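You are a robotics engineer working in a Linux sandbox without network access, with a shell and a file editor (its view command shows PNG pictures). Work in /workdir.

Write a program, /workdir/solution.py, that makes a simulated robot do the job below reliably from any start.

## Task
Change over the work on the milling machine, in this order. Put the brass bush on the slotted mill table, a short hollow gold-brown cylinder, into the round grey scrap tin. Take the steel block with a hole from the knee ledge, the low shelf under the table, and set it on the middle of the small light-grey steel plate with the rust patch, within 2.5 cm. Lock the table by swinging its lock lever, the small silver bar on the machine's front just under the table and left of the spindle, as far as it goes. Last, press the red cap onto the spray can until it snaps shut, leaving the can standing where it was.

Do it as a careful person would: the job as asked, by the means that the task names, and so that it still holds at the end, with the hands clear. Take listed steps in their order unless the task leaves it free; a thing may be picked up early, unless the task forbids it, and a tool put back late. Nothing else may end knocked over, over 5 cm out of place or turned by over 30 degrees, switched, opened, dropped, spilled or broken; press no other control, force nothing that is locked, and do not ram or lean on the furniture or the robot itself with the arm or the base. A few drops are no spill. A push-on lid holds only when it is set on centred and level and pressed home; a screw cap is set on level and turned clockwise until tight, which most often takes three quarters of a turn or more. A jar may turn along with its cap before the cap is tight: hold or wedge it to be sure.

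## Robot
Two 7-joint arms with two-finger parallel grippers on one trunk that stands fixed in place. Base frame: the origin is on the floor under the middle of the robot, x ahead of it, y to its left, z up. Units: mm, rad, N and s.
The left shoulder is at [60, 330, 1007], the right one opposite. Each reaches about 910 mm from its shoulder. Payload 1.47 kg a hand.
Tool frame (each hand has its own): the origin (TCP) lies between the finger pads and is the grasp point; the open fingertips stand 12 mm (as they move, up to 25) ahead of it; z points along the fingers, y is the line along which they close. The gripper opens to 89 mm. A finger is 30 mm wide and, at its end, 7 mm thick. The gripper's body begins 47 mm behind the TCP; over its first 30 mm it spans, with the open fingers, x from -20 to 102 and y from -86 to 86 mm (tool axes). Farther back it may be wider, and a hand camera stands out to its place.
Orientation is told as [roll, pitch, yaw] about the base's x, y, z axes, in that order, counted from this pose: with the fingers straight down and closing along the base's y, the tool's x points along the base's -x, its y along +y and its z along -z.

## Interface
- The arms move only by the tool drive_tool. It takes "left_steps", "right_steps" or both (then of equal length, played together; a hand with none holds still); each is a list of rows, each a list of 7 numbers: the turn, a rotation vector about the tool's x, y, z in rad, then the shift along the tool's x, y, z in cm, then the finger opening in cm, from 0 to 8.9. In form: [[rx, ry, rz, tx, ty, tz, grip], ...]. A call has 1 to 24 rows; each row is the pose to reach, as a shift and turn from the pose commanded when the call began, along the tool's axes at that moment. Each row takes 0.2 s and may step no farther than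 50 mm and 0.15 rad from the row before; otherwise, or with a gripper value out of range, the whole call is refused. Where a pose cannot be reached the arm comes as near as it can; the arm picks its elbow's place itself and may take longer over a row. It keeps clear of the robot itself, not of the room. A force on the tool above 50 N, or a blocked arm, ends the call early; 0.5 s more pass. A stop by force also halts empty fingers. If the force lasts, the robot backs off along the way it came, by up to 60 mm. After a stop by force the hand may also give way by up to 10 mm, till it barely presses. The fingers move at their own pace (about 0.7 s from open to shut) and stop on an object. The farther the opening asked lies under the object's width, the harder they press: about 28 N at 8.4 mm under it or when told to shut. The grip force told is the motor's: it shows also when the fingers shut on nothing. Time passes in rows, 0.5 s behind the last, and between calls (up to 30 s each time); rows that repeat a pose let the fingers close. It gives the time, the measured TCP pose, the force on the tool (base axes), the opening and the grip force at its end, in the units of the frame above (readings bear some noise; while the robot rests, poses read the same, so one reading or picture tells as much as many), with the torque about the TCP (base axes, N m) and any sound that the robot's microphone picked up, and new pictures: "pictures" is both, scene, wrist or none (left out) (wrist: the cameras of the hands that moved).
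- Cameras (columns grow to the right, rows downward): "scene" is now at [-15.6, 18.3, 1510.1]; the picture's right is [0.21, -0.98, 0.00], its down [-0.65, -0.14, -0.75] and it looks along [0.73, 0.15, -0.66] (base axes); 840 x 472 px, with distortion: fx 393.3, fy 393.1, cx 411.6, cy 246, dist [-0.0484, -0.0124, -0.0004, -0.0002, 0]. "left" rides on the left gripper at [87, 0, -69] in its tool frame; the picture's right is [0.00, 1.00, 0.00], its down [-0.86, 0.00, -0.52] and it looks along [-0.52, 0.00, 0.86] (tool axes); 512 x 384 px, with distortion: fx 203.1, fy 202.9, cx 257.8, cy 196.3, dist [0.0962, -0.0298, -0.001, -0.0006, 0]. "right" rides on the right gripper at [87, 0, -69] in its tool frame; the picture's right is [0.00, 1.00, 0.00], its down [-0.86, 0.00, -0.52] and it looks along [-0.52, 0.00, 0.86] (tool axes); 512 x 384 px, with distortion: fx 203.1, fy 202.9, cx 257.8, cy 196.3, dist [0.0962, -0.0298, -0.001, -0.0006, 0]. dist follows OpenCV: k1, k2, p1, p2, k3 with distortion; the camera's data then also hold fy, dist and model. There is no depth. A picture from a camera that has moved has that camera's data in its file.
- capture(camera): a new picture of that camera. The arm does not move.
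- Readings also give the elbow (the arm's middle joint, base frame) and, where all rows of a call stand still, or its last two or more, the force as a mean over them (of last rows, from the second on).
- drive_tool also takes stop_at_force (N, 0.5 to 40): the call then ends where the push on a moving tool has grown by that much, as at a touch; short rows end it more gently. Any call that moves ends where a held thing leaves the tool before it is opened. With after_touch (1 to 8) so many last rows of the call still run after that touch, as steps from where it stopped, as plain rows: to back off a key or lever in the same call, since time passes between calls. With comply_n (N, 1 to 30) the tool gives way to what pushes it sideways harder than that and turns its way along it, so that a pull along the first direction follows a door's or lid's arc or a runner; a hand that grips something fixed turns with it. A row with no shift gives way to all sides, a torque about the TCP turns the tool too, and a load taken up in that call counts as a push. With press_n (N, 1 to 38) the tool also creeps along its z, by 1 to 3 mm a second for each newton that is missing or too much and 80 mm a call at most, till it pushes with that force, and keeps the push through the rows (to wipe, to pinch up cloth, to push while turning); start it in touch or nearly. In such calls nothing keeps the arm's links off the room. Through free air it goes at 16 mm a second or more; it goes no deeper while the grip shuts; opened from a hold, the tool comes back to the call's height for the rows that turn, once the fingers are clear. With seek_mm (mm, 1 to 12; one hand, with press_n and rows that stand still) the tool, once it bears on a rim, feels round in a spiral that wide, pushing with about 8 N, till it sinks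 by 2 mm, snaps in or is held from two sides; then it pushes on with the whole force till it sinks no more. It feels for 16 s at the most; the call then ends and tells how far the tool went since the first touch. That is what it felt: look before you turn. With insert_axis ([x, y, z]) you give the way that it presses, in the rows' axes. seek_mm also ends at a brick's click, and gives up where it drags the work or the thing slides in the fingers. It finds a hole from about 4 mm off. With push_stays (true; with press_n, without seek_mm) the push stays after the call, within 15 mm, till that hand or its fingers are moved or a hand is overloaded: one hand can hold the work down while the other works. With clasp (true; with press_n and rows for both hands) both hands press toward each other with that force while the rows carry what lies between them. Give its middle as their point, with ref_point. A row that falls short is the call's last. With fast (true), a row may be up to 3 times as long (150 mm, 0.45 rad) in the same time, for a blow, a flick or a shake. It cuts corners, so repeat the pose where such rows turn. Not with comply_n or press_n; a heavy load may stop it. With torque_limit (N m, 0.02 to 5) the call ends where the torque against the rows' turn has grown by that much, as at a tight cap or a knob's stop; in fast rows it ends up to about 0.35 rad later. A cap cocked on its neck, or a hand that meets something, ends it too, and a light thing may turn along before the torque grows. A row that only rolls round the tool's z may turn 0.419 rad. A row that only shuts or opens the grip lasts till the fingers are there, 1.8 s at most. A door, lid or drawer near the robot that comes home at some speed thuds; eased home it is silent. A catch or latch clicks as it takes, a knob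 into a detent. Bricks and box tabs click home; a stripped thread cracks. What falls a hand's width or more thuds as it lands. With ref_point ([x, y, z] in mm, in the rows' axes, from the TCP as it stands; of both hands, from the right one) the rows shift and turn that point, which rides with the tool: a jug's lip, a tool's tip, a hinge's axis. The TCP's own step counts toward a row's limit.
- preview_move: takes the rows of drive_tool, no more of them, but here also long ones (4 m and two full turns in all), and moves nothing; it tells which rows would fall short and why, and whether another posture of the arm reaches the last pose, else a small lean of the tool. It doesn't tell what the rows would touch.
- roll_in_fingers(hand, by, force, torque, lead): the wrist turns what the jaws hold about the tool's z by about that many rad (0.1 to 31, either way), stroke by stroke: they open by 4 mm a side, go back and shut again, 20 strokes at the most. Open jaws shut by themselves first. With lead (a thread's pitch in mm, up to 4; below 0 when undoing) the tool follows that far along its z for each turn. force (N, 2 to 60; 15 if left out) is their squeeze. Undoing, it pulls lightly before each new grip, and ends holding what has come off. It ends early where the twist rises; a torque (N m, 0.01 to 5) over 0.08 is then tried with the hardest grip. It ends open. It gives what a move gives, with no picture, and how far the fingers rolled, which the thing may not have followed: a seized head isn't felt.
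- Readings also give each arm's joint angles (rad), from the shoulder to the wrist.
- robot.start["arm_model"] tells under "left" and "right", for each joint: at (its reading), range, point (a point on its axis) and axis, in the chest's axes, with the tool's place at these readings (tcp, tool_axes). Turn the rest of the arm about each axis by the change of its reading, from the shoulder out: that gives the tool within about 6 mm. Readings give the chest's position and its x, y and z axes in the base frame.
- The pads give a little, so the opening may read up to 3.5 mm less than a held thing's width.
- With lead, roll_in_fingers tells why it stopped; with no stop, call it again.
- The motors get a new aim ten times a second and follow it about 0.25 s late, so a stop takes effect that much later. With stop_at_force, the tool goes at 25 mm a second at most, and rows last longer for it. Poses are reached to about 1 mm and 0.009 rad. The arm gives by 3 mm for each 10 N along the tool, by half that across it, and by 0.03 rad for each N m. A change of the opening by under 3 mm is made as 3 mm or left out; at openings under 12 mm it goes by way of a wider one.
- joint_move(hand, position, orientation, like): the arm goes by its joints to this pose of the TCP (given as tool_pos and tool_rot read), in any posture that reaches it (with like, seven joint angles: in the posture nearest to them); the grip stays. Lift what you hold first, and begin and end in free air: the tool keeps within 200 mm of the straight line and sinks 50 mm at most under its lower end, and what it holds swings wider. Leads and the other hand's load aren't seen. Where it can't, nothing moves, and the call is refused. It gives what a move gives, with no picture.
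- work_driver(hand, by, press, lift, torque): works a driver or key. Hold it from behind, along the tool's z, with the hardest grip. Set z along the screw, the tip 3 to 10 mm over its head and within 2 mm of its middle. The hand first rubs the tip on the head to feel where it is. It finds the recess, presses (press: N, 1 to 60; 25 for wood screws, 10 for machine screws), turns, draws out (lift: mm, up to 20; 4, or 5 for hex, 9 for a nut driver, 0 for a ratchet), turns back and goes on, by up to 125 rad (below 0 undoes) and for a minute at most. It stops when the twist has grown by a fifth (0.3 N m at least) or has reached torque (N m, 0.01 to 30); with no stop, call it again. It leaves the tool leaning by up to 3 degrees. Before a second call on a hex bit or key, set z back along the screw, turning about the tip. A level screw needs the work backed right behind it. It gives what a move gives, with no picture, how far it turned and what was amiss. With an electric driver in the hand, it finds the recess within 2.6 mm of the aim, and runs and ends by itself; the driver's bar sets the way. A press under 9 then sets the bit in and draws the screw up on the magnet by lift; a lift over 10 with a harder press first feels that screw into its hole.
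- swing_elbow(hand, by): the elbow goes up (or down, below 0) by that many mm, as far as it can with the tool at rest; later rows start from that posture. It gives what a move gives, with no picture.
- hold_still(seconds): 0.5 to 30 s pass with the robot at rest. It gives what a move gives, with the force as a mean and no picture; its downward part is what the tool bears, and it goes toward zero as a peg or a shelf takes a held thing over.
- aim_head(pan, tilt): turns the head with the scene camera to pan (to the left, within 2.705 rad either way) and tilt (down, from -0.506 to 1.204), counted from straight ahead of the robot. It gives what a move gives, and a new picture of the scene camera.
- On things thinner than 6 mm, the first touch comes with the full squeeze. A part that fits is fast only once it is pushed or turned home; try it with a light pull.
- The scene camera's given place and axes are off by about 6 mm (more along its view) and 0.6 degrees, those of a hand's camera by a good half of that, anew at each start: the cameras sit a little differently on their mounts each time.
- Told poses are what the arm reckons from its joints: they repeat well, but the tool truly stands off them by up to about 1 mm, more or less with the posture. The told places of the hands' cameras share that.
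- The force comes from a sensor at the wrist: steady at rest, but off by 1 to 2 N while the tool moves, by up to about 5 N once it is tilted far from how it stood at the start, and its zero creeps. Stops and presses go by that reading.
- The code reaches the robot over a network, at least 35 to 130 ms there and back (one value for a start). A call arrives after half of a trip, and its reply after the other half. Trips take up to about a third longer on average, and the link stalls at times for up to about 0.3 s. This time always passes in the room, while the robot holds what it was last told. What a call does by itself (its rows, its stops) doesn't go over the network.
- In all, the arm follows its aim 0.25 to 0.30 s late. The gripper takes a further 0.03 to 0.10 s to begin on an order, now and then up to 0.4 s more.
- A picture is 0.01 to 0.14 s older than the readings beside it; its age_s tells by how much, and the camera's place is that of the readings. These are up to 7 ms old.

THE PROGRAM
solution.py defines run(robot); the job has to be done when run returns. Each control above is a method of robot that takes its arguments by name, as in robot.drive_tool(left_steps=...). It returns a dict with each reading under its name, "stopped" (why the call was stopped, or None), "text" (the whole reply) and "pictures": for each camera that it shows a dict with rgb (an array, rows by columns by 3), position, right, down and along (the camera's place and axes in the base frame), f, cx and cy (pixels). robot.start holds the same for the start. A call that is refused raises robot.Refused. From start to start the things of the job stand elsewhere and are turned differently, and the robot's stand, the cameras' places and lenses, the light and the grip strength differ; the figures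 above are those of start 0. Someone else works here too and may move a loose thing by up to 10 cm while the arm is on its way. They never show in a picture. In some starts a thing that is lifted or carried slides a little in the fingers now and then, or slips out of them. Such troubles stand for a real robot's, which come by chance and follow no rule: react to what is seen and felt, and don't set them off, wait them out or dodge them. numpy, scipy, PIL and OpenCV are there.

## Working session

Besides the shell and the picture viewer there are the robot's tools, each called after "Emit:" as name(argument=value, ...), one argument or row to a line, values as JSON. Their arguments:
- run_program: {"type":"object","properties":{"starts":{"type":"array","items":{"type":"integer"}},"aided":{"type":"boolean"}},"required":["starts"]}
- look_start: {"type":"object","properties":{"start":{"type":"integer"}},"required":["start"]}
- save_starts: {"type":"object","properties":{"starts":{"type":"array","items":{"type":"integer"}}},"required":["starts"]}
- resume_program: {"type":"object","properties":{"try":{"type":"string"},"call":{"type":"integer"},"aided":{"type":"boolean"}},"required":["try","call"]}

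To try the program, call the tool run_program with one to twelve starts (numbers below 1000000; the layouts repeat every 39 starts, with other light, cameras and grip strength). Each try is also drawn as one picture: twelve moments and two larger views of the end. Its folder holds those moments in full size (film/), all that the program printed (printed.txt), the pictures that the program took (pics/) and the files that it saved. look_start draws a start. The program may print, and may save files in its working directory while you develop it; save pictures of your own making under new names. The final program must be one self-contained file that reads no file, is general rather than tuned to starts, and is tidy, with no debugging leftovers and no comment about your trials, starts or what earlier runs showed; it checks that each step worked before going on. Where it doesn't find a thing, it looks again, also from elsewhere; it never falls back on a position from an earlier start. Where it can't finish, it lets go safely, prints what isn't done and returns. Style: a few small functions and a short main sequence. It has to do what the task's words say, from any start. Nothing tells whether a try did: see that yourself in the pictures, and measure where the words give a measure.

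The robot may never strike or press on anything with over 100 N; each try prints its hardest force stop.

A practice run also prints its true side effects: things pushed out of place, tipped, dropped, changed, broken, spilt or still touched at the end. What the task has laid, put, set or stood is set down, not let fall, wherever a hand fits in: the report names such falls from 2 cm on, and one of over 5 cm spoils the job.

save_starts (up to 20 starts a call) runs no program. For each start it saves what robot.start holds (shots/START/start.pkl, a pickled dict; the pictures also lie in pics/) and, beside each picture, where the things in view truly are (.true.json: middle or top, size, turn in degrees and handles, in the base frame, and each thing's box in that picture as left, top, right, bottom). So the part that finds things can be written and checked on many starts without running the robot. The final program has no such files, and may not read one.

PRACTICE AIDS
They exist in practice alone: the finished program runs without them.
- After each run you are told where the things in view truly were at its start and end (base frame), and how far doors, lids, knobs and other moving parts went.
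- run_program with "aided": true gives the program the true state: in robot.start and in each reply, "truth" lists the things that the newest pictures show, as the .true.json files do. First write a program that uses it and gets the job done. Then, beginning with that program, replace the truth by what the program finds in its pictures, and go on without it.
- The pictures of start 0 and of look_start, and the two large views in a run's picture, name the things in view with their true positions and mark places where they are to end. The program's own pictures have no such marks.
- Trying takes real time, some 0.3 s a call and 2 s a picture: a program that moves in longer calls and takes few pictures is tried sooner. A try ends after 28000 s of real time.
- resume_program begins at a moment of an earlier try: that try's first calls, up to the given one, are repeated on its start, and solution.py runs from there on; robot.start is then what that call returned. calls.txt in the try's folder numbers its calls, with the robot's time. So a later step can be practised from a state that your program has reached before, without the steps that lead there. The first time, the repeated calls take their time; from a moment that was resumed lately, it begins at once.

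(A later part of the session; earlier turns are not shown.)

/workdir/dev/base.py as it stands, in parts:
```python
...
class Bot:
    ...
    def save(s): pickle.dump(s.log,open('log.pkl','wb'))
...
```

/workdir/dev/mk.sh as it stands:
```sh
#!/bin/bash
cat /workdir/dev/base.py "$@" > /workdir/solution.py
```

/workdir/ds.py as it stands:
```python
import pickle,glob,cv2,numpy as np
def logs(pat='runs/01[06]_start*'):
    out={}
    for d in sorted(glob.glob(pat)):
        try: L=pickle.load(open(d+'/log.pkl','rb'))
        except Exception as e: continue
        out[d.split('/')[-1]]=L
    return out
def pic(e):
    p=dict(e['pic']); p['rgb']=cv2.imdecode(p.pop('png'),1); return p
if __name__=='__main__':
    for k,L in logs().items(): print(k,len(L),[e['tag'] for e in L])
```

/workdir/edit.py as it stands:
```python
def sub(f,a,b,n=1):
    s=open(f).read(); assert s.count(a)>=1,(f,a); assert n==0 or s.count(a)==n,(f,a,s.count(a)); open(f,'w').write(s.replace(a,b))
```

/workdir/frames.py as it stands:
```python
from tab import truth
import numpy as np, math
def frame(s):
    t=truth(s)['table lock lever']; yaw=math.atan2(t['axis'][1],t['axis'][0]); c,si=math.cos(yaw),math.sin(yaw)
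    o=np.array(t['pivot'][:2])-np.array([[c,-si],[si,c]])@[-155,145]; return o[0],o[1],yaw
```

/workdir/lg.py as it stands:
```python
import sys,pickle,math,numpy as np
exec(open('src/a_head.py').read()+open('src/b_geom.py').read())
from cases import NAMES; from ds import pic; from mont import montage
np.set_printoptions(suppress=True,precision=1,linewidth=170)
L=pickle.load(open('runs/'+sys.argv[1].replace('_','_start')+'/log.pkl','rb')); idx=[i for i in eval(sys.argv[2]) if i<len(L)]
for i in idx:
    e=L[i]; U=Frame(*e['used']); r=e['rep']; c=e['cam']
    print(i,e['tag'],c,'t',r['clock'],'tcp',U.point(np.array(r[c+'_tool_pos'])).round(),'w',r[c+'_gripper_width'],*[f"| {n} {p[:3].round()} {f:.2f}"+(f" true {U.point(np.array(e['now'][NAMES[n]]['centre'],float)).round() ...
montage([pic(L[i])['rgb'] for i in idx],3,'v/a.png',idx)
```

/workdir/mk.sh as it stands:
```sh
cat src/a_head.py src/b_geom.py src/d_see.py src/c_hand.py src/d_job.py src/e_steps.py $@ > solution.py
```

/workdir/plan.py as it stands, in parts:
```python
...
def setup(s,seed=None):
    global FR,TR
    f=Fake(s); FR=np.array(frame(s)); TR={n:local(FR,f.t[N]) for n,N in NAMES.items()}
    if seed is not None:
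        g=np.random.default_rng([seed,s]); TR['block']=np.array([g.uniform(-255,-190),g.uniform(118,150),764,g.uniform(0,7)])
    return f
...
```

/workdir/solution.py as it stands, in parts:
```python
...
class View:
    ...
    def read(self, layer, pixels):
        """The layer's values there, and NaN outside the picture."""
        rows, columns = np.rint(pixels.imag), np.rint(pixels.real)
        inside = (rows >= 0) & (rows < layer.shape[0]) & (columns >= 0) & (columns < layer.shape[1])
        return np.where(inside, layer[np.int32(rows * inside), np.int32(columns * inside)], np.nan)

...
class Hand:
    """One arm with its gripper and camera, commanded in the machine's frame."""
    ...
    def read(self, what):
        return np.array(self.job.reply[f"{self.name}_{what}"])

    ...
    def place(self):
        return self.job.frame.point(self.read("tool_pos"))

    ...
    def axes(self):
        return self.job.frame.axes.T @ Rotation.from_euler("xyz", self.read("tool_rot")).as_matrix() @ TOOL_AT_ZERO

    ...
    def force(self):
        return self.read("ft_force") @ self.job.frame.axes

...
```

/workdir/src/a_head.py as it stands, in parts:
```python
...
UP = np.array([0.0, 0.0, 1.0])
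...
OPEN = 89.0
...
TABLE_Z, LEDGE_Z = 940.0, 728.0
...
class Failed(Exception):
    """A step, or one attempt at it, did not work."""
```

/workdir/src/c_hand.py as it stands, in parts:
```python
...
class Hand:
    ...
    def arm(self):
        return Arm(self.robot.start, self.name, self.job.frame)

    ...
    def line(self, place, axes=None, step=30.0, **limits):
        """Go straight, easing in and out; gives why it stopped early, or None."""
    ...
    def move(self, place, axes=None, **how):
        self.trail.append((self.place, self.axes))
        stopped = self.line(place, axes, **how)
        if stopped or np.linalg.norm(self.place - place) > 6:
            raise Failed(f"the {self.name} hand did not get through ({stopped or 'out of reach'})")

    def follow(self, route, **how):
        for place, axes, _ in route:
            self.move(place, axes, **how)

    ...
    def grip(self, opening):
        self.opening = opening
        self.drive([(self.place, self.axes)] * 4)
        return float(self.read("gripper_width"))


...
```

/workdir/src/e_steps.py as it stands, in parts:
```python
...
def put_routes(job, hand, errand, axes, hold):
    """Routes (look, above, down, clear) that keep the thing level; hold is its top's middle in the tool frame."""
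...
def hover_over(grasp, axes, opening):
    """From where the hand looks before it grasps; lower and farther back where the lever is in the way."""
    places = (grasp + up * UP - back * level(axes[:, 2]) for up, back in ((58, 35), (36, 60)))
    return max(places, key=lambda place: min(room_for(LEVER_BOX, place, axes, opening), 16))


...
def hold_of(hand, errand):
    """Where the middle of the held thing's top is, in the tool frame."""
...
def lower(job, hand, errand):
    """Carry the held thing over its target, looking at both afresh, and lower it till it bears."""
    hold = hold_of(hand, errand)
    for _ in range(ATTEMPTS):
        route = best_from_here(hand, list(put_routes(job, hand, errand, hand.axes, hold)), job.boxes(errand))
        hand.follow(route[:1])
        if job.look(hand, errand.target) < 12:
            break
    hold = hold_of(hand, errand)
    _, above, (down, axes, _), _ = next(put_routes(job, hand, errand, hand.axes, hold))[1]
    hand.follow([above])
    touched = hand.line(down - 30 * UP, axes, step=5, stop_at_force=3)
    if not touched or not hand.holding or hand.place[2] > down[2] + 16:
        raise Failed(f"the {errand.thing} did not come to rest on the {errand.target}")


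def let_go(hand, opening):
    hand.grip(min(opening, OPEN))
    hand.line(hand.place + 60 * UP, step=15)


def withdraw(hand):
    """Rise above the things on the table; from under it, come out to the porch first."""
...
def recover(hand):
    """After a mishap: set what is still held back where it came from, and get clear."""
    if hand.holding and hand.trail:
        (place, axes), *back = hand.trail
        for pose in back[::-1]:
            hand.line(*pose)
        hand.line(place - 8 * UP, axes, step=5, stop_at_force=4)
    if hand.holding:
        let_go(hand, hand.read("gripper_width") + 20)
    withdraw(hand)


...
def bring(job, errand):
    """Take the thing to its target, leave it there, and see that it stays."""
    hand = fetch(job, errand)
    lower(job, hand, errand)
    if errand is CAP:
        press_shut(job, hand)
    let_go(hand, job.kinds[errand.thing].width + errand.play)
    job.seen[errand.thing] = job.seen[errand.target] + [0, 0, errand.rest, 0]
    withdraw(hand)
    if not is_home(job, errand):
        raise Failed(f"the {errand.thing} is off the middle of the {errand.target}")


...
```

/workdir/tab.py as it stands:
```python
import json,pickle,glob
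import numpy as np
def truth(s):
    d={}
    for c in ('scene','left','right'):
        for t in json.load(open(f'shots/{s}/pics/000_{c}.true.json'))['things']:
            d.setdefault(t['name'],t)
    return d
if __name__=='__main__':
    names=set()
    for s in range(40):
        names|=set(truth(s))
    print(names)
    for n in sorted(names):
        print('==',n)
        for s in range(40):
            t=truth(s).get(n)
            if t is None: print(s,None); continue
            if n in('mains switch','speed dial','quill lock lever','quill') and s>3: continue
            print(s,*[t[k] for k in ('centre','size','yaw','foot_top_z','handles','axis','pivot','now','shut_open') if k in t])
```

```bash
cd /workdir && export OMP_NUM_THREADS=1 && cat runs/032_start326/printed.txt && sed -n 45,150p runs/032_start326/calls.txt | tr '\n' ';' && cat > mont.py <<'E'
import sys
from PIL import Image, ImageDraw
import glob,os,json
run,a,b=sys.argv[1],int(sys.argv[2]),int(sys.argv[3])
ps=[p for p in sorted(glob.glob(f'runs/{run}/pics/*.png')) if a<=int(os.path.basename(p)[:3])<=b]
m=Image.new('RGB',(384*4,288*((len(ps)+3)//4)))
for i,p in enumerate(ps):
    t=Image.open(p).convert('RGB').resize((384,288),Image.LANCZOS)
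    ImageDraw.Draw(t).text((3,3),os.path.basename(p),fill='yellow'); m.paste(t,(384*(i%4),288*(i//4)))
    j=json.load(open(p[:-4]+'.json')); print(os.path.basename(p),j['position'],j['along'])
m.save('v/a.png')
E
echo; python mont.py 032_start326 55 190
```

```text
set_block: the block did not come to rest on the plate
set_block: the block did not come to rest on the plate
All done.
45 91.0 s capture;46 96.5 s joint_move;47 98.4 s drive_tool;48 101.8 s drive_tool;49 102.7 s drive_tool;50 102.8 s capture;51 104.5 s drive_tool;52 107.8 s drive_tool;53 109.4 s drive_tool;54 110.4 s drive_tool;55 111.7 s drive_tool;56 114.9 s drive_tool;57 115.0 s capture;58 116.7 s drive_tool;59 116.8 s capture;60 120.1 s capture;61 122.7 s drive_tool;62 124.5 s drive_tool;63 126.8 s drive_tool;64 128.2 s drive_tool;65 131.5 s drive_tool;66 132.7 s drive_tool;67 134.8 s drive_tool;68 136.4 s drive_tool;69 138.4 s drive_tool;70 139.4 s drive_tool;71 141.1 s joint_move;72 143.2 s joint_move;73 145.4 s joint_move;74 147.0 s joint_move;75 148.7 s joint_move;76 150.5 s drive_tool;77 150.6 s capture;78 156.9 s joint_move;79 158.3 s drive_tool;80 158.4 s capture;81 164.0 s joint_move;82 165.8 s drive_tool;83 169.3 s drive_tool;84 170.1 s drive_tool;85 170.2 s capture;86 172.0 s drive_tool;87 175.3 s drive_tool;88 176.9 s drive_tool;89 177.9 s drive_tool;90 179.2 s drive_tool;91 182.4 s drive_tool;92 182.5 s capture;93 184.1 s drive_tool;94 184.2 s capture;95 187.3 s capture;96 189.9 s drive_tool;97 191.8 s drive_tool;98 194.0 s drive_tool;99 195.5 s drive_tool;100 198.7 s drive_tool;101 199.9 s drive_tool;102 202.2 s drive_tool;103 204.2 s drive_tool;104 206.2 s drive_tool;105 208.2 s drive_tool;106 209.6 s joint_move;107 211.8 s joint_move;108 214.8 s joint_move;109 216.4 s joint_move;110 218.1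 s joint_move;111 219.9 s drive_tool;112 220.0 s capture;113 226.6 s joint_move;114 228.1 s drive_tool;115 228.2 s capture;116 233.6 s joint_move;117 235.2 s drive_tool;118 238.7 s drive_tool;119 239.7 s drive_tool;120 239.8 s capture;121 241.5 s drive_tool;122 244.8 s drive_tool;123 246.5 s drive_tool;124 247.5 s drive_tool;125 248.7 s drive_tool;126 252.1 s drive_tool;127 252.2 s capture;128 253.8 s drive_tool;129 253.9 s capture;130 257.0 s capture;131 260.7 s drive_tool;132 264.0 s drive_tool;133 265.6 s drive_tool;134 267.6 s drive_tool;135 268.7 s drive_tool;136 270.1 s joint_move;137 271.9 s joint_move;138 273.7 s joint_move;139 275.7 s joint_move;140 277.6 s drive_tool;141 277.7 s capture;142 283.9 s joint_move;143 285.5 s joint_move;144 287.2 s joint_move;145 289.7 s joint_move;146 291.3 s joint_move;147 293.3 s joint_move;148 295.3 s joint_move;149 297.3 s drive_tool;150 300.4 s drive_tool;
057_left.png [505.0, 154.7, 1069.4] [0.1529, -0.0002, -0.9882]
064_left.png [454.0, 116.3, 899.3] [0.5475, 0.3625, -0.7543]
073_left.png [451.1, 133.9, 1128.7] [0.5361, 0.3708, -0.7584]
075_left.png [494.4, 172.0, 1126.8] [0.6118, 0.2173, -0.7606]
076_left.png [494.5, 172.3, 1126.9] [0.6119, 0.2176, -0.7604]
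097_left.png [475.4, 291.0, 1261.3] [0.4042, -0.0021, -0.9147]
101_left.png [505.0, 155.3, 1069.5] [0.1509, -0.0015, -0.9885]
107_left.png [454.8, 114.5, 898.5] [0.5369, 0.3771, -0.7547]
115_left.png [451.2, 132.4, 1128.8] [0.5291, 0.3812, -0.7581]
117_left.png [491.9, 171.9, 1127.3] [0.6154, 0.2155, -0.7582]
118_left.png [492.1, 171.8, 1127.6] [0.6157, 0.2154, -0.7579]
138_left.png [475.2, 290.9, 1261.3] [0.4039, -0.0041, -0.9148]
142_left.png [504.8, 154.2, 1069.4] [0.1552, 0.0008, -0.9878]
148_left.png [455.1, 113.1, 898.5] [0.5253, 0.3887, -0.757]
156_left.png [449.5, 130.7, 1128.0] [0.53, 0.3888, -0.7536]
158_left.png [491.0, 171.3, 1127.9] [0.6163, 0.2246, -0.7548]
159_left.png [491.1, 171.4, 1128.0] [0.6165, 0.2244, -0.7547]
171_left.png [474.8, 290.7, 1260.9] [0.4034, 0.0009, -0.915]
184_right.png [427.2, 120.4, 949.5] [0.6792, 0.0008, -0.734]
```

View /workdir/v/a.png

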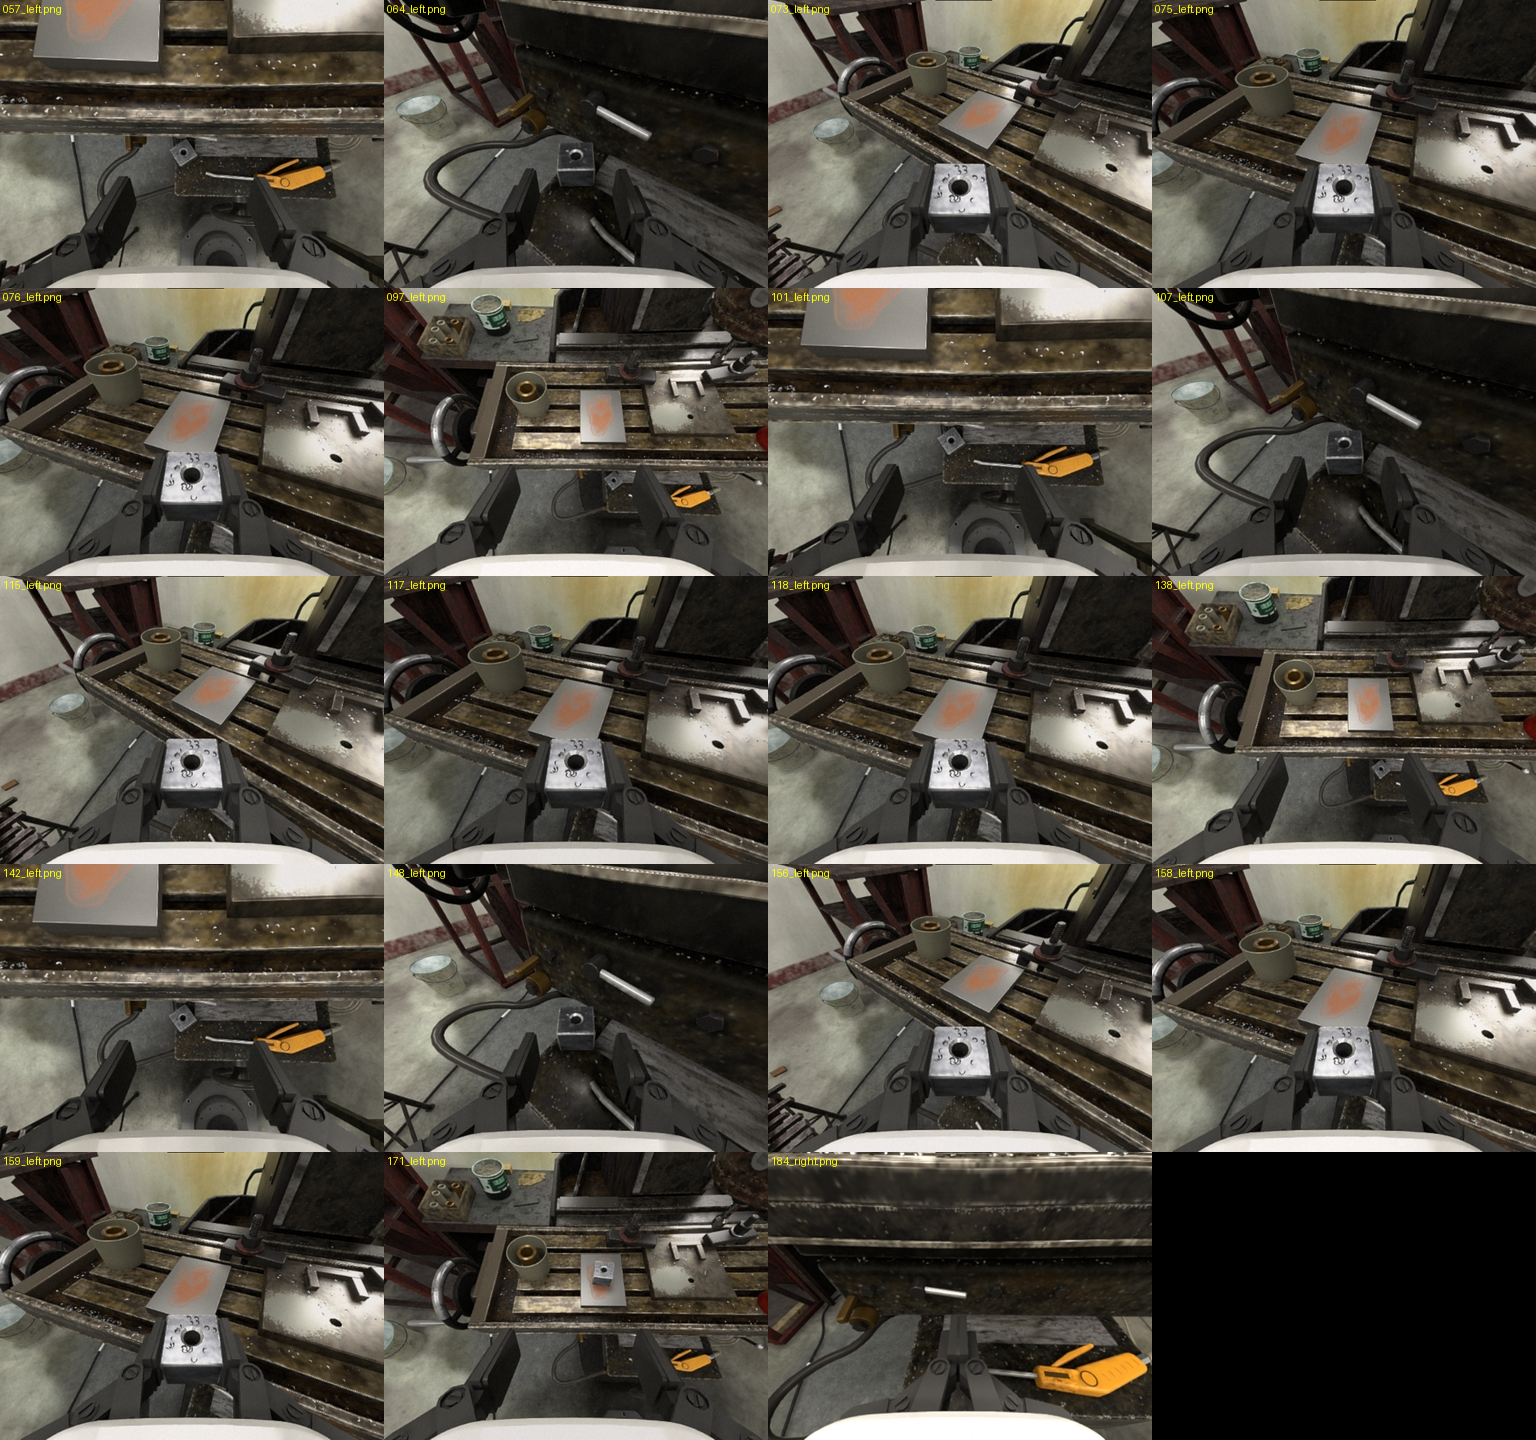

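```bash
cd /workdir && cp solution.py final_v2.py && cat > dev/stops.py <<'E'


_drive=Hand.drive
def drive(self,poses,**k):
    import inspect
    p0,f0,j0=self.place,self.force,self.read("joint angles")
    r=_drive(self,poses,**k)
    who='<'.join(f.function for f in inspect.stack()[1:5] if f.function not in('line','move','follow'))
    if r or ('lower' in who and self.place[1]>0 and abs(self.axes[2,2])<.85) or 'recover' in who:
        print(f"{self.job.reply['clock']:.0f} {self.name[0]} {who} {p0.round()}->{self.place.round()} aim {poses[-1][0].round()} F {f0.round(1)}->{self.force.round(1)} j {self.read('joint angles').round(2)} {(r or '')[:75]}")
    return r
Hand.drive=drive
E
sh mk.sh dev/stops.py
```

```text
(no output)
```

Emit:
run_program(
  starts=[326],
)

```text
start 326: the program ran to its end; ended at 277 s after 158 calls; force stops 0; side effects: none; picture: runs/033_start326/film.png
truly, at the start (base frame, mm): blind bush middle [665.0, 233.0, 978.0], turned -90.0 degrees; scrap tin middle [708.0, 398.0, 970.0], turned 101.0 degrees; half-chamfered steel block middle [542.0, 173.0, 747.0], turned 33.0 degrees; steel plate middle [665.0, 233.0, 948.0], turned -90.0 degrees; table lock lever middle [570.0, 165.0, 815.0], turned to 0.0 degrees (shut 0.0, open 70.0); penetrating oil can middle [633.0, -223.0, 1021.0], turned 125.0 degrees; quill lock lever middle [693.0, -98.0, 1332.0], turned to 0.0 degrees (shut 0.0, open 80.0); quill middle [725.0, 30.0, 1292.0], slid to -0.0 (shut 0.0, open 60.0); lid middle [605.0, -130.0, 963.0], turned -90.0 degrees; spindle middle [725.0, 30.0, 1168.0], turned to 0.0 degrees (shut 0.0, open 360.0)
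truly, at the end (base frame, mm): blind bush middle [704.0, 399.0, 974.0], turned -72.0 degrees; scrap tin middle [706.0, 401.0, 970.0], turned 101.0 degrees; half-chamfered steel block middle [665.0, 233.0, 974.0], turned -9.0 degrees; steel plate middle [665.0, 233.0, 948.0], turned -90.0 degrees; table lock lever middle [570.0, 172.0, 806.0], turned to 70.0 degrees (shut 0.0, open 70.0); penetrating oil can middle [633.0, -222.0, 1021.0], turned 125.0 degrees; raw steel block middle [373.0, -840.0, 922.0], turned -89.0 degrees; green tray middle [50.0, -920.0, 914.0], turned -89.0 degrees; red tray middle [330.0, -920.0, 914.0], turned -91.0 degrees
truly, parts that move: table lock lever turns from 0 (shut) to 70 (open) degrees: 0 at the start, 0 to 70 on the way, 70 at the end; quill lock lever turns from 0 (shut) to 80 (open) degrees: 0 at the start, 0 to 0 on the way, 0 at the end; quill slides from 0 (shut) to 60 (open) mm: -0 at the start, -0 to -0 on the way, -0 at the end; spindle turns from 0 (shut) to 360 (open) degrees: 0 at the start, 0 to 0 on the way, 0 at the end; saddle lock lever turns from 0 (shut) to 70 (open) degrees: 0 at the start, 0 to 0 on the way, 0 at the end; mill table slides from -60 (shut) to 60 (open) mm: 0 at the start, 0 to 0 on the way, 0 at the end; right table handwheel turns from 0 (shut) to 360 (open) degrees: 0 at the start, 0 to 0 on the way, 0 at the end; left table handwheel turns from 0 (shut) to 360 (open) degrees: 0 at the start, 0 to 0 on the way, 0 at the end
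65 l lower<bring<scrap_bush [ -18.  368. 1051.]->[-19. 369. 993.] aim [-19. 369. 965.] F [-0.1  0.3 -2.5]->[ 0.1  0.1 -2.6] j [-0.02  0.4  -0.11  1.52  0.05  0.96 -0.03] stopped in row 19 (left hand): the force on the tool changed by as much as 
112 l lower [-240.  124. 1025.]->[-192.  154. 1023.] aim [-193.  154. 1024.] F [ 0.   0.  -3.8]->[-0.2 -0.2 -3.9] j [-0.31 -0.37  0.81  2.51 -1.62  0.62  2.25] 
119 l lower [-192.  154. 1023.]->[ -67.  204. 1024.] aim [ -66.  204. 1024.] F [-0.2 -0.2 -3.9]->[-0.1  0.1 -3.7] j [-1.89 -1.15  1.46  2.28 -0.66 -1.14  1.5 ] 
122 l lower<bring<set_block [ -67.  204. 1024.]->[-66. 204. 989.] aim [-66. 204. 956.] F [-0.1  0.1 -3.7]->[-0.1  0.3 -2.5] j [-1.91 -1.22  1.54  2.31 -0.54 -1.17  1.47] stopped in row 13 (left hand): the force on the tool changed by as much as 
248 l lower<bring<cap_can [ -93. -251. 1157.]->[ -93. -250. 1107.] aim [ -93. -250. 1081.] F [-0.2  0.2  0. ]->[-0.3  0.3  1.1] j [ 0.72  0.57  0.06  1.27 -0.07  0.42  0.05] stopped in row 17 (left hand): the force on the tool changed by as much as 
All done.
```

```bash
cd /workdir && cat > solution.py <<'E'
def run(robot):
    print(robot.start["text"])
E
ls runs/032_start326/film
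```

```text
00_0s.png
01_29s.png
02_57s.png
03_81s.png
04_102s.png
05_131s.png
06_157s.png
07_199s.png
08_239s.png
09_300s.png
10_353s.png
11_417s.png
```

Emit:
resume_program(
  try="032_start326",
  call=62,
)

```text
start 326: the program ran to its end; ended at 125 s after 0 calls; force stops 0; side effects: block knee is still touched; picture: runs/034_start326/film.png
truly, at the start (base frame, mm): blind bush middle [665.0, 233.0, 978.0], turned -90.0 degrees; scrap tin middle [708.0, 398.0, 970.0], turned 101.0 degrees; half-chamfered steel block middle [542.0, 173.0, 747.0], turned 33.0 degrees; steel plate middle [665.0, 233.0, 948.0], turned -90.0 degrees; table lock lever middle [570.0, 165.0, 815.0], turned to 0.0 degrees (shut 0.0, open 70.0); penetrating oil can middle [633.0, -223.0, 1021.0], turned 125.0 degrees; quill lock lever middle [693.0, -98.0, 1332.0], turned to 0.0 degrees (shut 0.0, open 80.0); quill middle [725.0, 30.0, 1292.0], slid to -0.0 (shut 0.0, open 60.0); lid middle [605.0, -130.0, 963.0], turned -90.0 degrees; spindle middle [725.0, 30.0, 1168.0], turned to 0.0 degrees (shut 0.0, open 360.0)
truly, at the end (base frame, mm): blind bush middle [704.0, 401.0, 974.0], turned -74.0 degrees; scrap tin middle [705.0, 400.0, 970.0], turned 101.0 degrees; half-chamfered steel block middle [663.0, 232.0, 1004.0], turned -8.0 degrees; steel plate middle [665.0, 233.0, 948.0], turned -90.0 degrees; table lock lever middle [570.0, 165.0, 815.0], turned to 0.0 degrees (shut 0.0, open 70.0); penetrating oil can middle [633.0, -223.0, 1021.0], turned 125.0 degrees; mill table middle [699.0, 54.0, 911.0], slid to 0.0 (shut -60.0, open 60.0); spindle middle [725.0, 30.0, 1168.0], turned to 0.0 degrees (shut 0.0, open 360.0); saddle middle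 [715.0, 25.0, 806.0], slid to 0.0 (shut -20.0, open 40.0); raw steel block middle [373.0, -840.0, 922.0], turned -89.0 degrees; quill middle [725.0, 30.0, 1292.0], slid to -0.0 (shut 0.0, open 60.0); green tray middle [50.0, -920.0, 914.0], turned -89.0 degrees; lid middle [605.0, -130.0, 963.0], turned -90.0 degrees; red tray middle [330.0, -920.0, 914.0], turned -91.0 degrees; left table handwheel middle [658.0, 585.0, 873.0], turned to 0.0 degrees (shut 0.0, open 360.0); orange air gun trigger middle [517.0, -34.0, 738.0], turned to -0.0 degrees (shut 0.0, open 14.0)
truly, parts that move: table lock lever turns from 0 (shut) to 70 (open) degrees: 0 at the start, 0 to 0 on the way, 0 at the end; quill lock lever turns from 0 (shut) to 80 (open) degrees: 0 at the start, 0 to 0 on the way, 0 at the end; quill slides from 0 (shut) to 60 (open) mm: -0 at the start, -0 to -0 on the way, -0 at the end; spindle turns from 0 (shut) to 360 (open) degrees: 0 at the start, 0 to 0 on the way, 0 at the end; saddle lock lever turns from 0 (shut) to 70 (open) degrees: 0 at the start, 0 to 0 on the way, 0 at the end; mill table slides from -60 (shut) to 60 (open) mm: 0 at the start, 0 to 0 on the way, 0 at the end; right table handwheel turns from 0 (shut) to 360 (open) degrees: 0 at the start, 0 to 0 on the way, 0 at the end; left table handwheel turns from 0 (shut) to 360 (open) degrees: 0 at the start, 0 to 0 on the way, 0 at the end
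clock: 124.5
left_tool_pos: [654.7, 234.0, 1015.9]
left_tool_rot: [0.005, 1.248, 3.007]
left_ft_force: [-0.1, 0.1, -3.8]
left_moment: [0.02, 0.14, -0.02]
left_gripper_width: 42.1
left_finger_force: 28.0
left_joint angles: [-0.026, 0.049, 0.185, 2.129, -3.068, 0.283, 3.07]
left_elbow: [125.8, 321.8, 1297.0]
left hand out of reach, approached as far as the arm can: row 6 (row 6: joint 5, 7 at its end (1 is at the shoulder); short by 4.0 mm and 0.017 rad)
right_tool_pos: [171.4, -662.3, 1133.7]
right_tool_rot: [0.0, -0.054, 1.895]
right_ft_force: [0.1, 0.1, -0.1]
right_moment: [0.01, 0.01, 0.01]
right_gripper_width: 88.9
right_finger_force: 0.0
right_joint angles: [-1.264, -0.356, 0.012, 1.906, 0.003, 1.646, -0.007]
right_elbow: [45.1, -279.0, 1300.0]
left joints allow a turn about the tool's z of: [6.109, 0.0]
chest position: [-0.0, 0.3, 1007.0]
chest axes: [[1.0, 0.0, -0.0001], [0.0, 1.0, 0.0], [0.0001, 0.0, 1.0]]
head pan, tilt: [-0.021, 0.84]
```

Emit:
resume_program(
  try="032_start326",
  call=104,
)

```text
start 326: the program ran to its end; ended at 206 s after 0 calls; force stops 1, the hardest at 50 N; side effects: table lock is still touched; picture: runs/035_start326/film.png
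truly, at the start (base frame, mm): blind bush middle [665.0, 233.0, 978.0], turned -90.0 degrees; scrap tin middle [708.0, 398.0, 970.0], turned 101.0 degrees; half-chamfered steel block middle [542.0, 173.0, 747.0], turned 33.0 degrees; steel plate middle [665.0, 233.0, 948.0], turned -90.0 degrees; table lock lever middle [570.0, 165.0, 815.0], turned to 0.0 degrees (shut 0.0, open 70.0); penetrating oil can middle [633.0, -223.0, 1021.0], turned 125.0 degrees; quill lock lever middle [693.0, -98.0, 1332.0], turned to 0.0 degrees (shut 0.0, open 80.0); quill middle [725.0, 30.0, 1292.0], slid to -0.0 (shut 0.0, open 60.0); lid middle [605.0, -130.0, 963.0], turned -90.0 degrees; spindle middle [725.0, 30.0, 1168.0], turned to 0.0 degrees (shut 0.0, open 360.0)
truly, at the end (base frame, mm): blind bush middle [704.0, 401.0, 974.0], turned -74.0 degrees; scrap tin middle [705.0, 400.0, 970.0], turned 101.0 degrees; half-chamfered steel block middle [540.0, 174.0, 747.0], turned 36.0 degrees; steel plate middle [665.0, 233.0, 948.0], turned -90.0 degrees; table lock lever middle [570.0, 165.0, 815.0], turned to -0.0 degrees (shut 0.0, open 70.0); penetrating oil can middle [633.0, -223.0, 1021.0], turned 125.0 degrees; orange air gun trigger middle [517.0, -34.0, 738.0], turned to -0.0 degrees (shut 0.0, open 14.0); air blow gun middle [502.0, -1.0, 739.0], turned -94.0 degrees; mill table middle [699.0, 54.0, 911.0], slid to 0.0 (shut -60.0, open 60.0); saddle middle [715.0, 25.0, 806.0], slid to 0.0 (shut -20.0, open 40.0); cross feed handwheel middle [406.0, 27.0, 645.0], turned to 0.0 degrees (shut 0.0, open 360.0); raw steel block middle [373.0, -840.0, 922.0], turned -89.0 degrees; saddle lock lever middle [563.0, -172.0, 805.0], turned to 0.0 degrees (shut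 0.0, open 70.0); lid middle [605.0, -130.0, 963.0], turned -90.0 degrees; green tray middle [50.0, -920.0, 914.0], turned -89.0 degrees; red tray middle [330.0, -920.0, 914.0], turned -91.0 degrees
truly, parts that move: table lock lever turns from 0 (shut) to 70 (open) degrees: 0 at the start, 0 to 0 on the way, -0 at the end; quill lock lever turns from 0 (shut) to 80 (open) degrees: 0 at the start, 0 to 0 on the way, 0 at the end; quill slides from 0 (shut) to 60 (open) mm: -0 at the start, -0 to -0 on the way, -0 at the end; spindle turns from 0 (shut) to 360 (open) degrees: 0 at the start, 0 to 0 on the way, 0 at the end; mill table slides from -60 (shut) to 60 (open) mm: 0 at the start, 0 to 0 on the way, 0 at the end; saddle slides from -20 (shut) to 40 (open) mm: 0 at the start, 0 to 0 on the way, 0 at the end; left table handwheel turns from 0 (shut) to 360 (open) degrees: 0 at the start, 0 to 0 on the way, 0 at the end; orange air gun trigger turns from 0 (shut) to 14 (open) degrees: -0 at the start, -0 to -0 on the way, -0 at the end
clock: 206.2
left_tool_pos: [528.4, 171.1, 803.3]
left_tool_rot: [-0.145, 1.218, -2.662]
left_ft_force: [-0.9, -1.3, -36.1]
left_moment: [0.65, 1.31, -0.11]
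left_gripper_width: 61.1
left_finger_force: 0.0
left_joint angles: [0.031, 0.635, 0.752, 2.288, -1.82, 1.539, 2.635]
left_elbow: [263.8, 287.8, 1220.0]
right_tool_pos: [172.1, -662.1, 1133.6]
right_tool_rot: [0.002, -0.056, 1.897]
right_ft_force: [0.1, -0.1, -0.2]
right_moment: [0.02, 0.0, 0.01]
right_gripper_width: 88.9
right_finger_force: 0.0
right_joint angles: [-1.262, -0.356, 0.012, 1.906, 0.003, 1.646, -0.005]
right_elbow: [44.1, -279.0, 1300.0]
left joints allow a turn about the tool's z of: [5.76, -0.349]
chest position: [0.8, 0.3, 1006.8]
chest axes: [[1.0, 0.0, -0.0007], [0.0, 1.0, -0.0002], [0.0007, 0.0002, 1.0]]
head pan, tilt: [-0.021, 0.84]
stops so far: 1, the hardest at 50 N
```

```bash
cd /workdir && export OMP_NUM_THREADS=1 && python - <<'E'
from edit import sub
f='src/e_steps.py'
sub(f,'''    hold = hold_of(hand, errand)
    _, above, (down, axes, _), _ = next(put_routes(job, hand, errand, hand.axes, hold))[1]
    hand.follow([above])
''','''    axes, goal = route[0][1], job.seen[errand.target][:3] + UP * errand.rest
    down = goal - axes @ hold_of(hand, errand)
    hand.move(down + UP * (errand.carry - goal[2]), axes)
''')
sub(f,'''def let_go(hand, opening):
    hand.grip(min(opening, OPEN))
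    hand.line(hand.place + 60 * UP, step=15)


''','')
sub(f,'''        let_go(hand, hand.read("gripper_width") + 20)
    withdraw(hand)
''','''        hand.grip(min(hand.read("gripper_width") + 20, OPEN))
    if hand.place[2] < LEDGE_Z + 35:
        hand.line(hover_over(hand.place, hand.axes, hand.opening), stop_at_force=8)
    withdraw(hand)
''')
sub(f,'''    let_go(hand, job.kinds[errand.thing].width + errand.play)
''','''    hand.grip(min(job.kinds[errand.thing].width + errand.play, OPEN))
    hand.line(hand.place + 60 * UP, step=15)
''')
E
cat > psing.py <<'E'
"wrist singularity along the executed (stand-in) motion"
import sys
exec(open('plan.py').read().split("def one(a)")[0])
import inspect
REC={}
_d=Hand.drive
def d(s,poses,**k):
    st=[f for f in inspect.stack() if f.function in('scrap_bush','set_block','lock_table','cap_can')]
    r=None
    for p in poses:
        j0=s.read("joint angles"); r=_d(s,[p],**k); j=s.read("joint angles")
        if st:
            e=REC.setdefault(st[0].function[:3],[9,0,9]); e[0]=min(e[0],abs(j[5])); e[1]=max(e[1],abs(j-j0).max()); e[2]=min(e[2],np.minimum(j-s.arm.low,s.arm.high-j).min())
    return r
Hand.drive=d
def one(a):
    out=io.StringIO(); f=setup(*a); REC.clear()
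    with contextlib.redirect_stdout(out): run(f)
    return f'{a[0]} '+' | '.join(f'{k} w{v[0]:.2f} d{v[1]:.2f} s{v[2]:.2f}' for k,v in REC.items() if v[0]<.25 or v[1]>.4 or v[2]<.15)+('' if 'All done' in out.getvalue() and 'set_block' not in out.getvalue() else ' !! '+out.getvalue())
if __name__=='__main__':
    with mp.Pool(2) as P:
        for r in P.imap(one,[(s,int(sys.argv[2]) if len(sys.argv)>2 else None) for s in eval(sys.argv[1])]): print(r,flush=True)
E
time python psing.py 'range(39)'
```

```text
Traceback (most recent call last):
  File "/workdir/psing.py", line 3, in <module>
    exec(open('plan.py').read().split("def one(a)")[0])
    ~~~~^^^^^^^^^^^^^^^^^^^^^^^^^^^^^^^^^^^^^^^^^^^^^^^
  File "<string>", line 7, in <module>
  File "/workdir/cases.py", line 2, in <module>
    from ds import *; from mont import load; from frames import frame
                      ^^^^^^^^^^^^^^^^^^^^^
  File "/workdir/mont.py", line 4, in <module>
    run,a,b=sys.argv[1],int(sys.argv[2]),int(sys.argv[3])
                            ~~~~~~~~^^^
IndexError: list index out of range

real	0m0.762s
user	0m0.545s
sys	0m0.105s
```

```bash
cd /workdir && mv mont.py pics_mont.py && grep -n "from mont\|import mont" *.py; grep -n "load(" cases.py frames.py ds.py | head; sed -n 1,14p cases.py
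```

```text
cases.py:2:from ds import *; from mont import load; from frames import frame
fing.py:3:from mont import load,montage; from cam import hit
hv.py:4:from mont import montage
hv3.py:3:from mont import montage
lg.py:3:from cases import NAMES; from ds import pic; from mont import montage
lv.py:4:from mont import montage
mm.py:2:from mont import montage
ortho.py:4:from mont import montage
ov.py:4:from cases import NAMES,fakehand; from ds import pic; from mont import montage
show.py:4:cases=lambda pat:calibrated(pat,globals()); from mont import montage
t10.py:2:from mont import montage
t6.py:1:from cases import *; from cam import *; from mont import montage
t7.py:3:from mont import load
cases.py:21:        fr=np.array(frame(s)); P=load(s)['pictures']
cases.py:23:            now={t['name']:t for t in json.load(open(f'shots/{s}/pics/000_{cam}.true.json'))['things']}
cases.py:32:    cal=pickle.load(open('v/cal2.pkl','rb')) if os.path.exists('v/cal2.pkl') else {}
ds.py:5:        try: L=pickle.load(open(d+'/log.pkl','rb'))
import math,numpy as np,json,pickle,functools
from ds import *; from mont import load; from frames import frame
NAMES=dict(bush='blind bush',tin='scrap tin',block='half-chamfered steel block',plate='steel plate',cap='lid',can='penetrating oil can')
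def local(fr,t):
    c,s=math.cos(fr[2]),math.sin(fr[2]); d=np.array(t['centre'][:2])-fr[:2]
    return np.array([c*d[0]+s*d[1],-s*d[0]+c*d[1],t['foot_top_z'][1],math.radians(t['yaw'])-fr[2]])
def mpic(p,fr):
    c,s=math.cos(fr[2]),math.sin(fr[2]); R=np.array([[c,-s,0],[s,c,0],[0,0,1]]); q=dict(p)
    q['position']=(np.array(p['position'])-[fr[0],fr[1],0])@R
    for k in('right','down','along'): q[k]=np.array(p[k])@R
    return q
def cases(pat='runs/01[06]_start*'):
    for k,L in logs(pat).items():
        for i,e in enumerate(L):
```

```bash
cd /workdir && export OMP_NUM_THREADS=1 && grep -n "montage(" lg.py ov.py | cut -c1-200; cat > mont.py <<'E'
import pickle,numpy as np
from PIL import Image
def load(s): return pickle.load(open(f'shots/{s}/start.pkl','rb'))
def montage(ims,cols=3,out='v/a.png',*a,**k):
    ims=[i if isinstance(i,Image.Image) else Image.fromarray(np.uint8(i)) for i in ims]
    w,h=max(i.width for i in ims),max(i.height for i in ims)
    m=Image.new('RGB',(w*cols,h*-(-len(ims)//cols)))
    for n,i in enumerate(ims): m.paste(i,(w*(n%cols),h*(n//cols)))
    m.save(out); return m
E
time python psing.py 'range(39)'
```

```text
lg.py:9:montage([pic(L[i])['rgb'] for i in idx],3,'v/a.png',idx)
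ov.py:22:  montage(ims,4,'v/a.png',sys.argv[1:])
0 set w0.06 d0.19 s0.27 | cap w0.02 d0.11 s0.69
1 set w0.01 d0.19 s0.52 | cap w0.02 d0.11 s0.69
2 set w0.00 d0.21 s0.51 | cap w0.02 d0.10 s0.69
3 set w0.00 d0.21 s0.40 | cap w0.01 d0.10 s0.61
4 set w0.00 d0.26 s0.58 | cap w0.00 d0.10 s0.80
5 scr w0.25 d0.13 s0.50 | set w0.22 d0.12 s0.40 | cap w0.11 d0.14 s0.81
6 scr w0.25 d0.13 s0.64 | set w0.16 d0.32 s0.44 | cap w0.00 d0.12 s0.86
7 set w0.01 d0.23 s0.40 | cap w0.15 d0.11 s0.47
8 set w0.01 d0.26 s0.51 | cap w0.02 d0.10 s0.69
9 set w0.01 d0.20 s0.42 | cap w0.01 d0.12 s0.76
10 set w0.00 d0.24 s0.36 | cap w0.01 d0.11 s0.70
11 set w0.00 d0.35 s0.42 | cap w0.00 d0.13 s0.67
12 set w0.22 d0.15 s0.23 | cap w0.01 d0.10 s0.69
13 set w0.00 d0.21 s0.51 | cap w0.01 d0.10 s0.69
14 set w0.22 d0.25 s0.27 | cap w0.00 d0.16 s0.71
15 set w0.01 d0.28 s0.52 | cap w0.11 d0.18 s0.76
16 set w0.00 d0.31 s0.29 | cap w0.00 d0.16 s0.76
17 set w0.22 d0.26 s0.40 | cap w0.01 d0.10 s0.61
18 set w0.01 d0.36 s0.40 | cap w0.00 d0.11 s0.76
19 set w0.03 d0.23 s0.08 | cap w0.01 d0.10 s0.61
20 set w0.00 d0.22 s0.43
21 set w0.00 d0.21 s0.51 | cap w0.01 d0.12 s0.69
22 cap w0.01 d0.10 s0.40
23 scr w0.20 d0.17 s0.42 | set w0.06 d0.32 s0.58 | cap w0.15 d0.17 s0.51
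24 set w0.07 d0.35 s0.42 | cap w0.01 d0.11 s0.76
25 set w0.22 d0.23 s0.51 | cap w0.02 d0.10 s0.69
26 set w0.07 d0.35 s0.42 | cap w0.01 d0.10 s0.76
27 set w0.22 d0.10 s0.52 | cap w0.01 d0.12 s0.69
28 set w0.00 d0.35 s0.42 | cap w0.00 d0.13 s0.84
29 set w0.00 d0.21 s0.51 | cap w0.02 d0.11 s0.69
30 set w0.00 d0.35 s0.42 | cap w0.01 d0.10 s0.76
31 scr w0.24 d0.13 s0.63 | set w0.00 d0.30 s0.57 | cap w0.01 d0.14 s0.92
32 cap w0.00 d0.10 s0.54
33 set w0.22 d0.10 s0.52 | cap w0.01 d0.12 s0.69
34 scr w0.25 d0.12 s0.45 | set w0.01 d0.32 s0.58 | cap w0.00 d0.10 s0.81
35 scr w0.25 d0.13 s0.46 | set w0.22 d0.24 s0.42 | cap w0.00 d0.14 s0.86
36 set w0.22 d0.25 s0.49 | cap w0.02 d0.12 s0.69
37 set w0.00 d0.28 s0.37 | cap w0.00 d0.10 s0.54
38 set w0.00 d0.28 s0.37 | cap w0.02 d0.26 s0.45
real	6m19.585s
user	12m5.483s
sys	0m13.706s
```

```bash
cd /workdir && cat > dev/once.py <<'E'


_lower,FAILED=lower,set()
def lower(job,hand,errand):
    _lower(job,hand,errand)
    if errand.thing not in FAILED:
        FAILED.add(errand.thing); raise Failed("deliberate")
E
sh mk.sh dev/once.py
```

```text
(no output)
```

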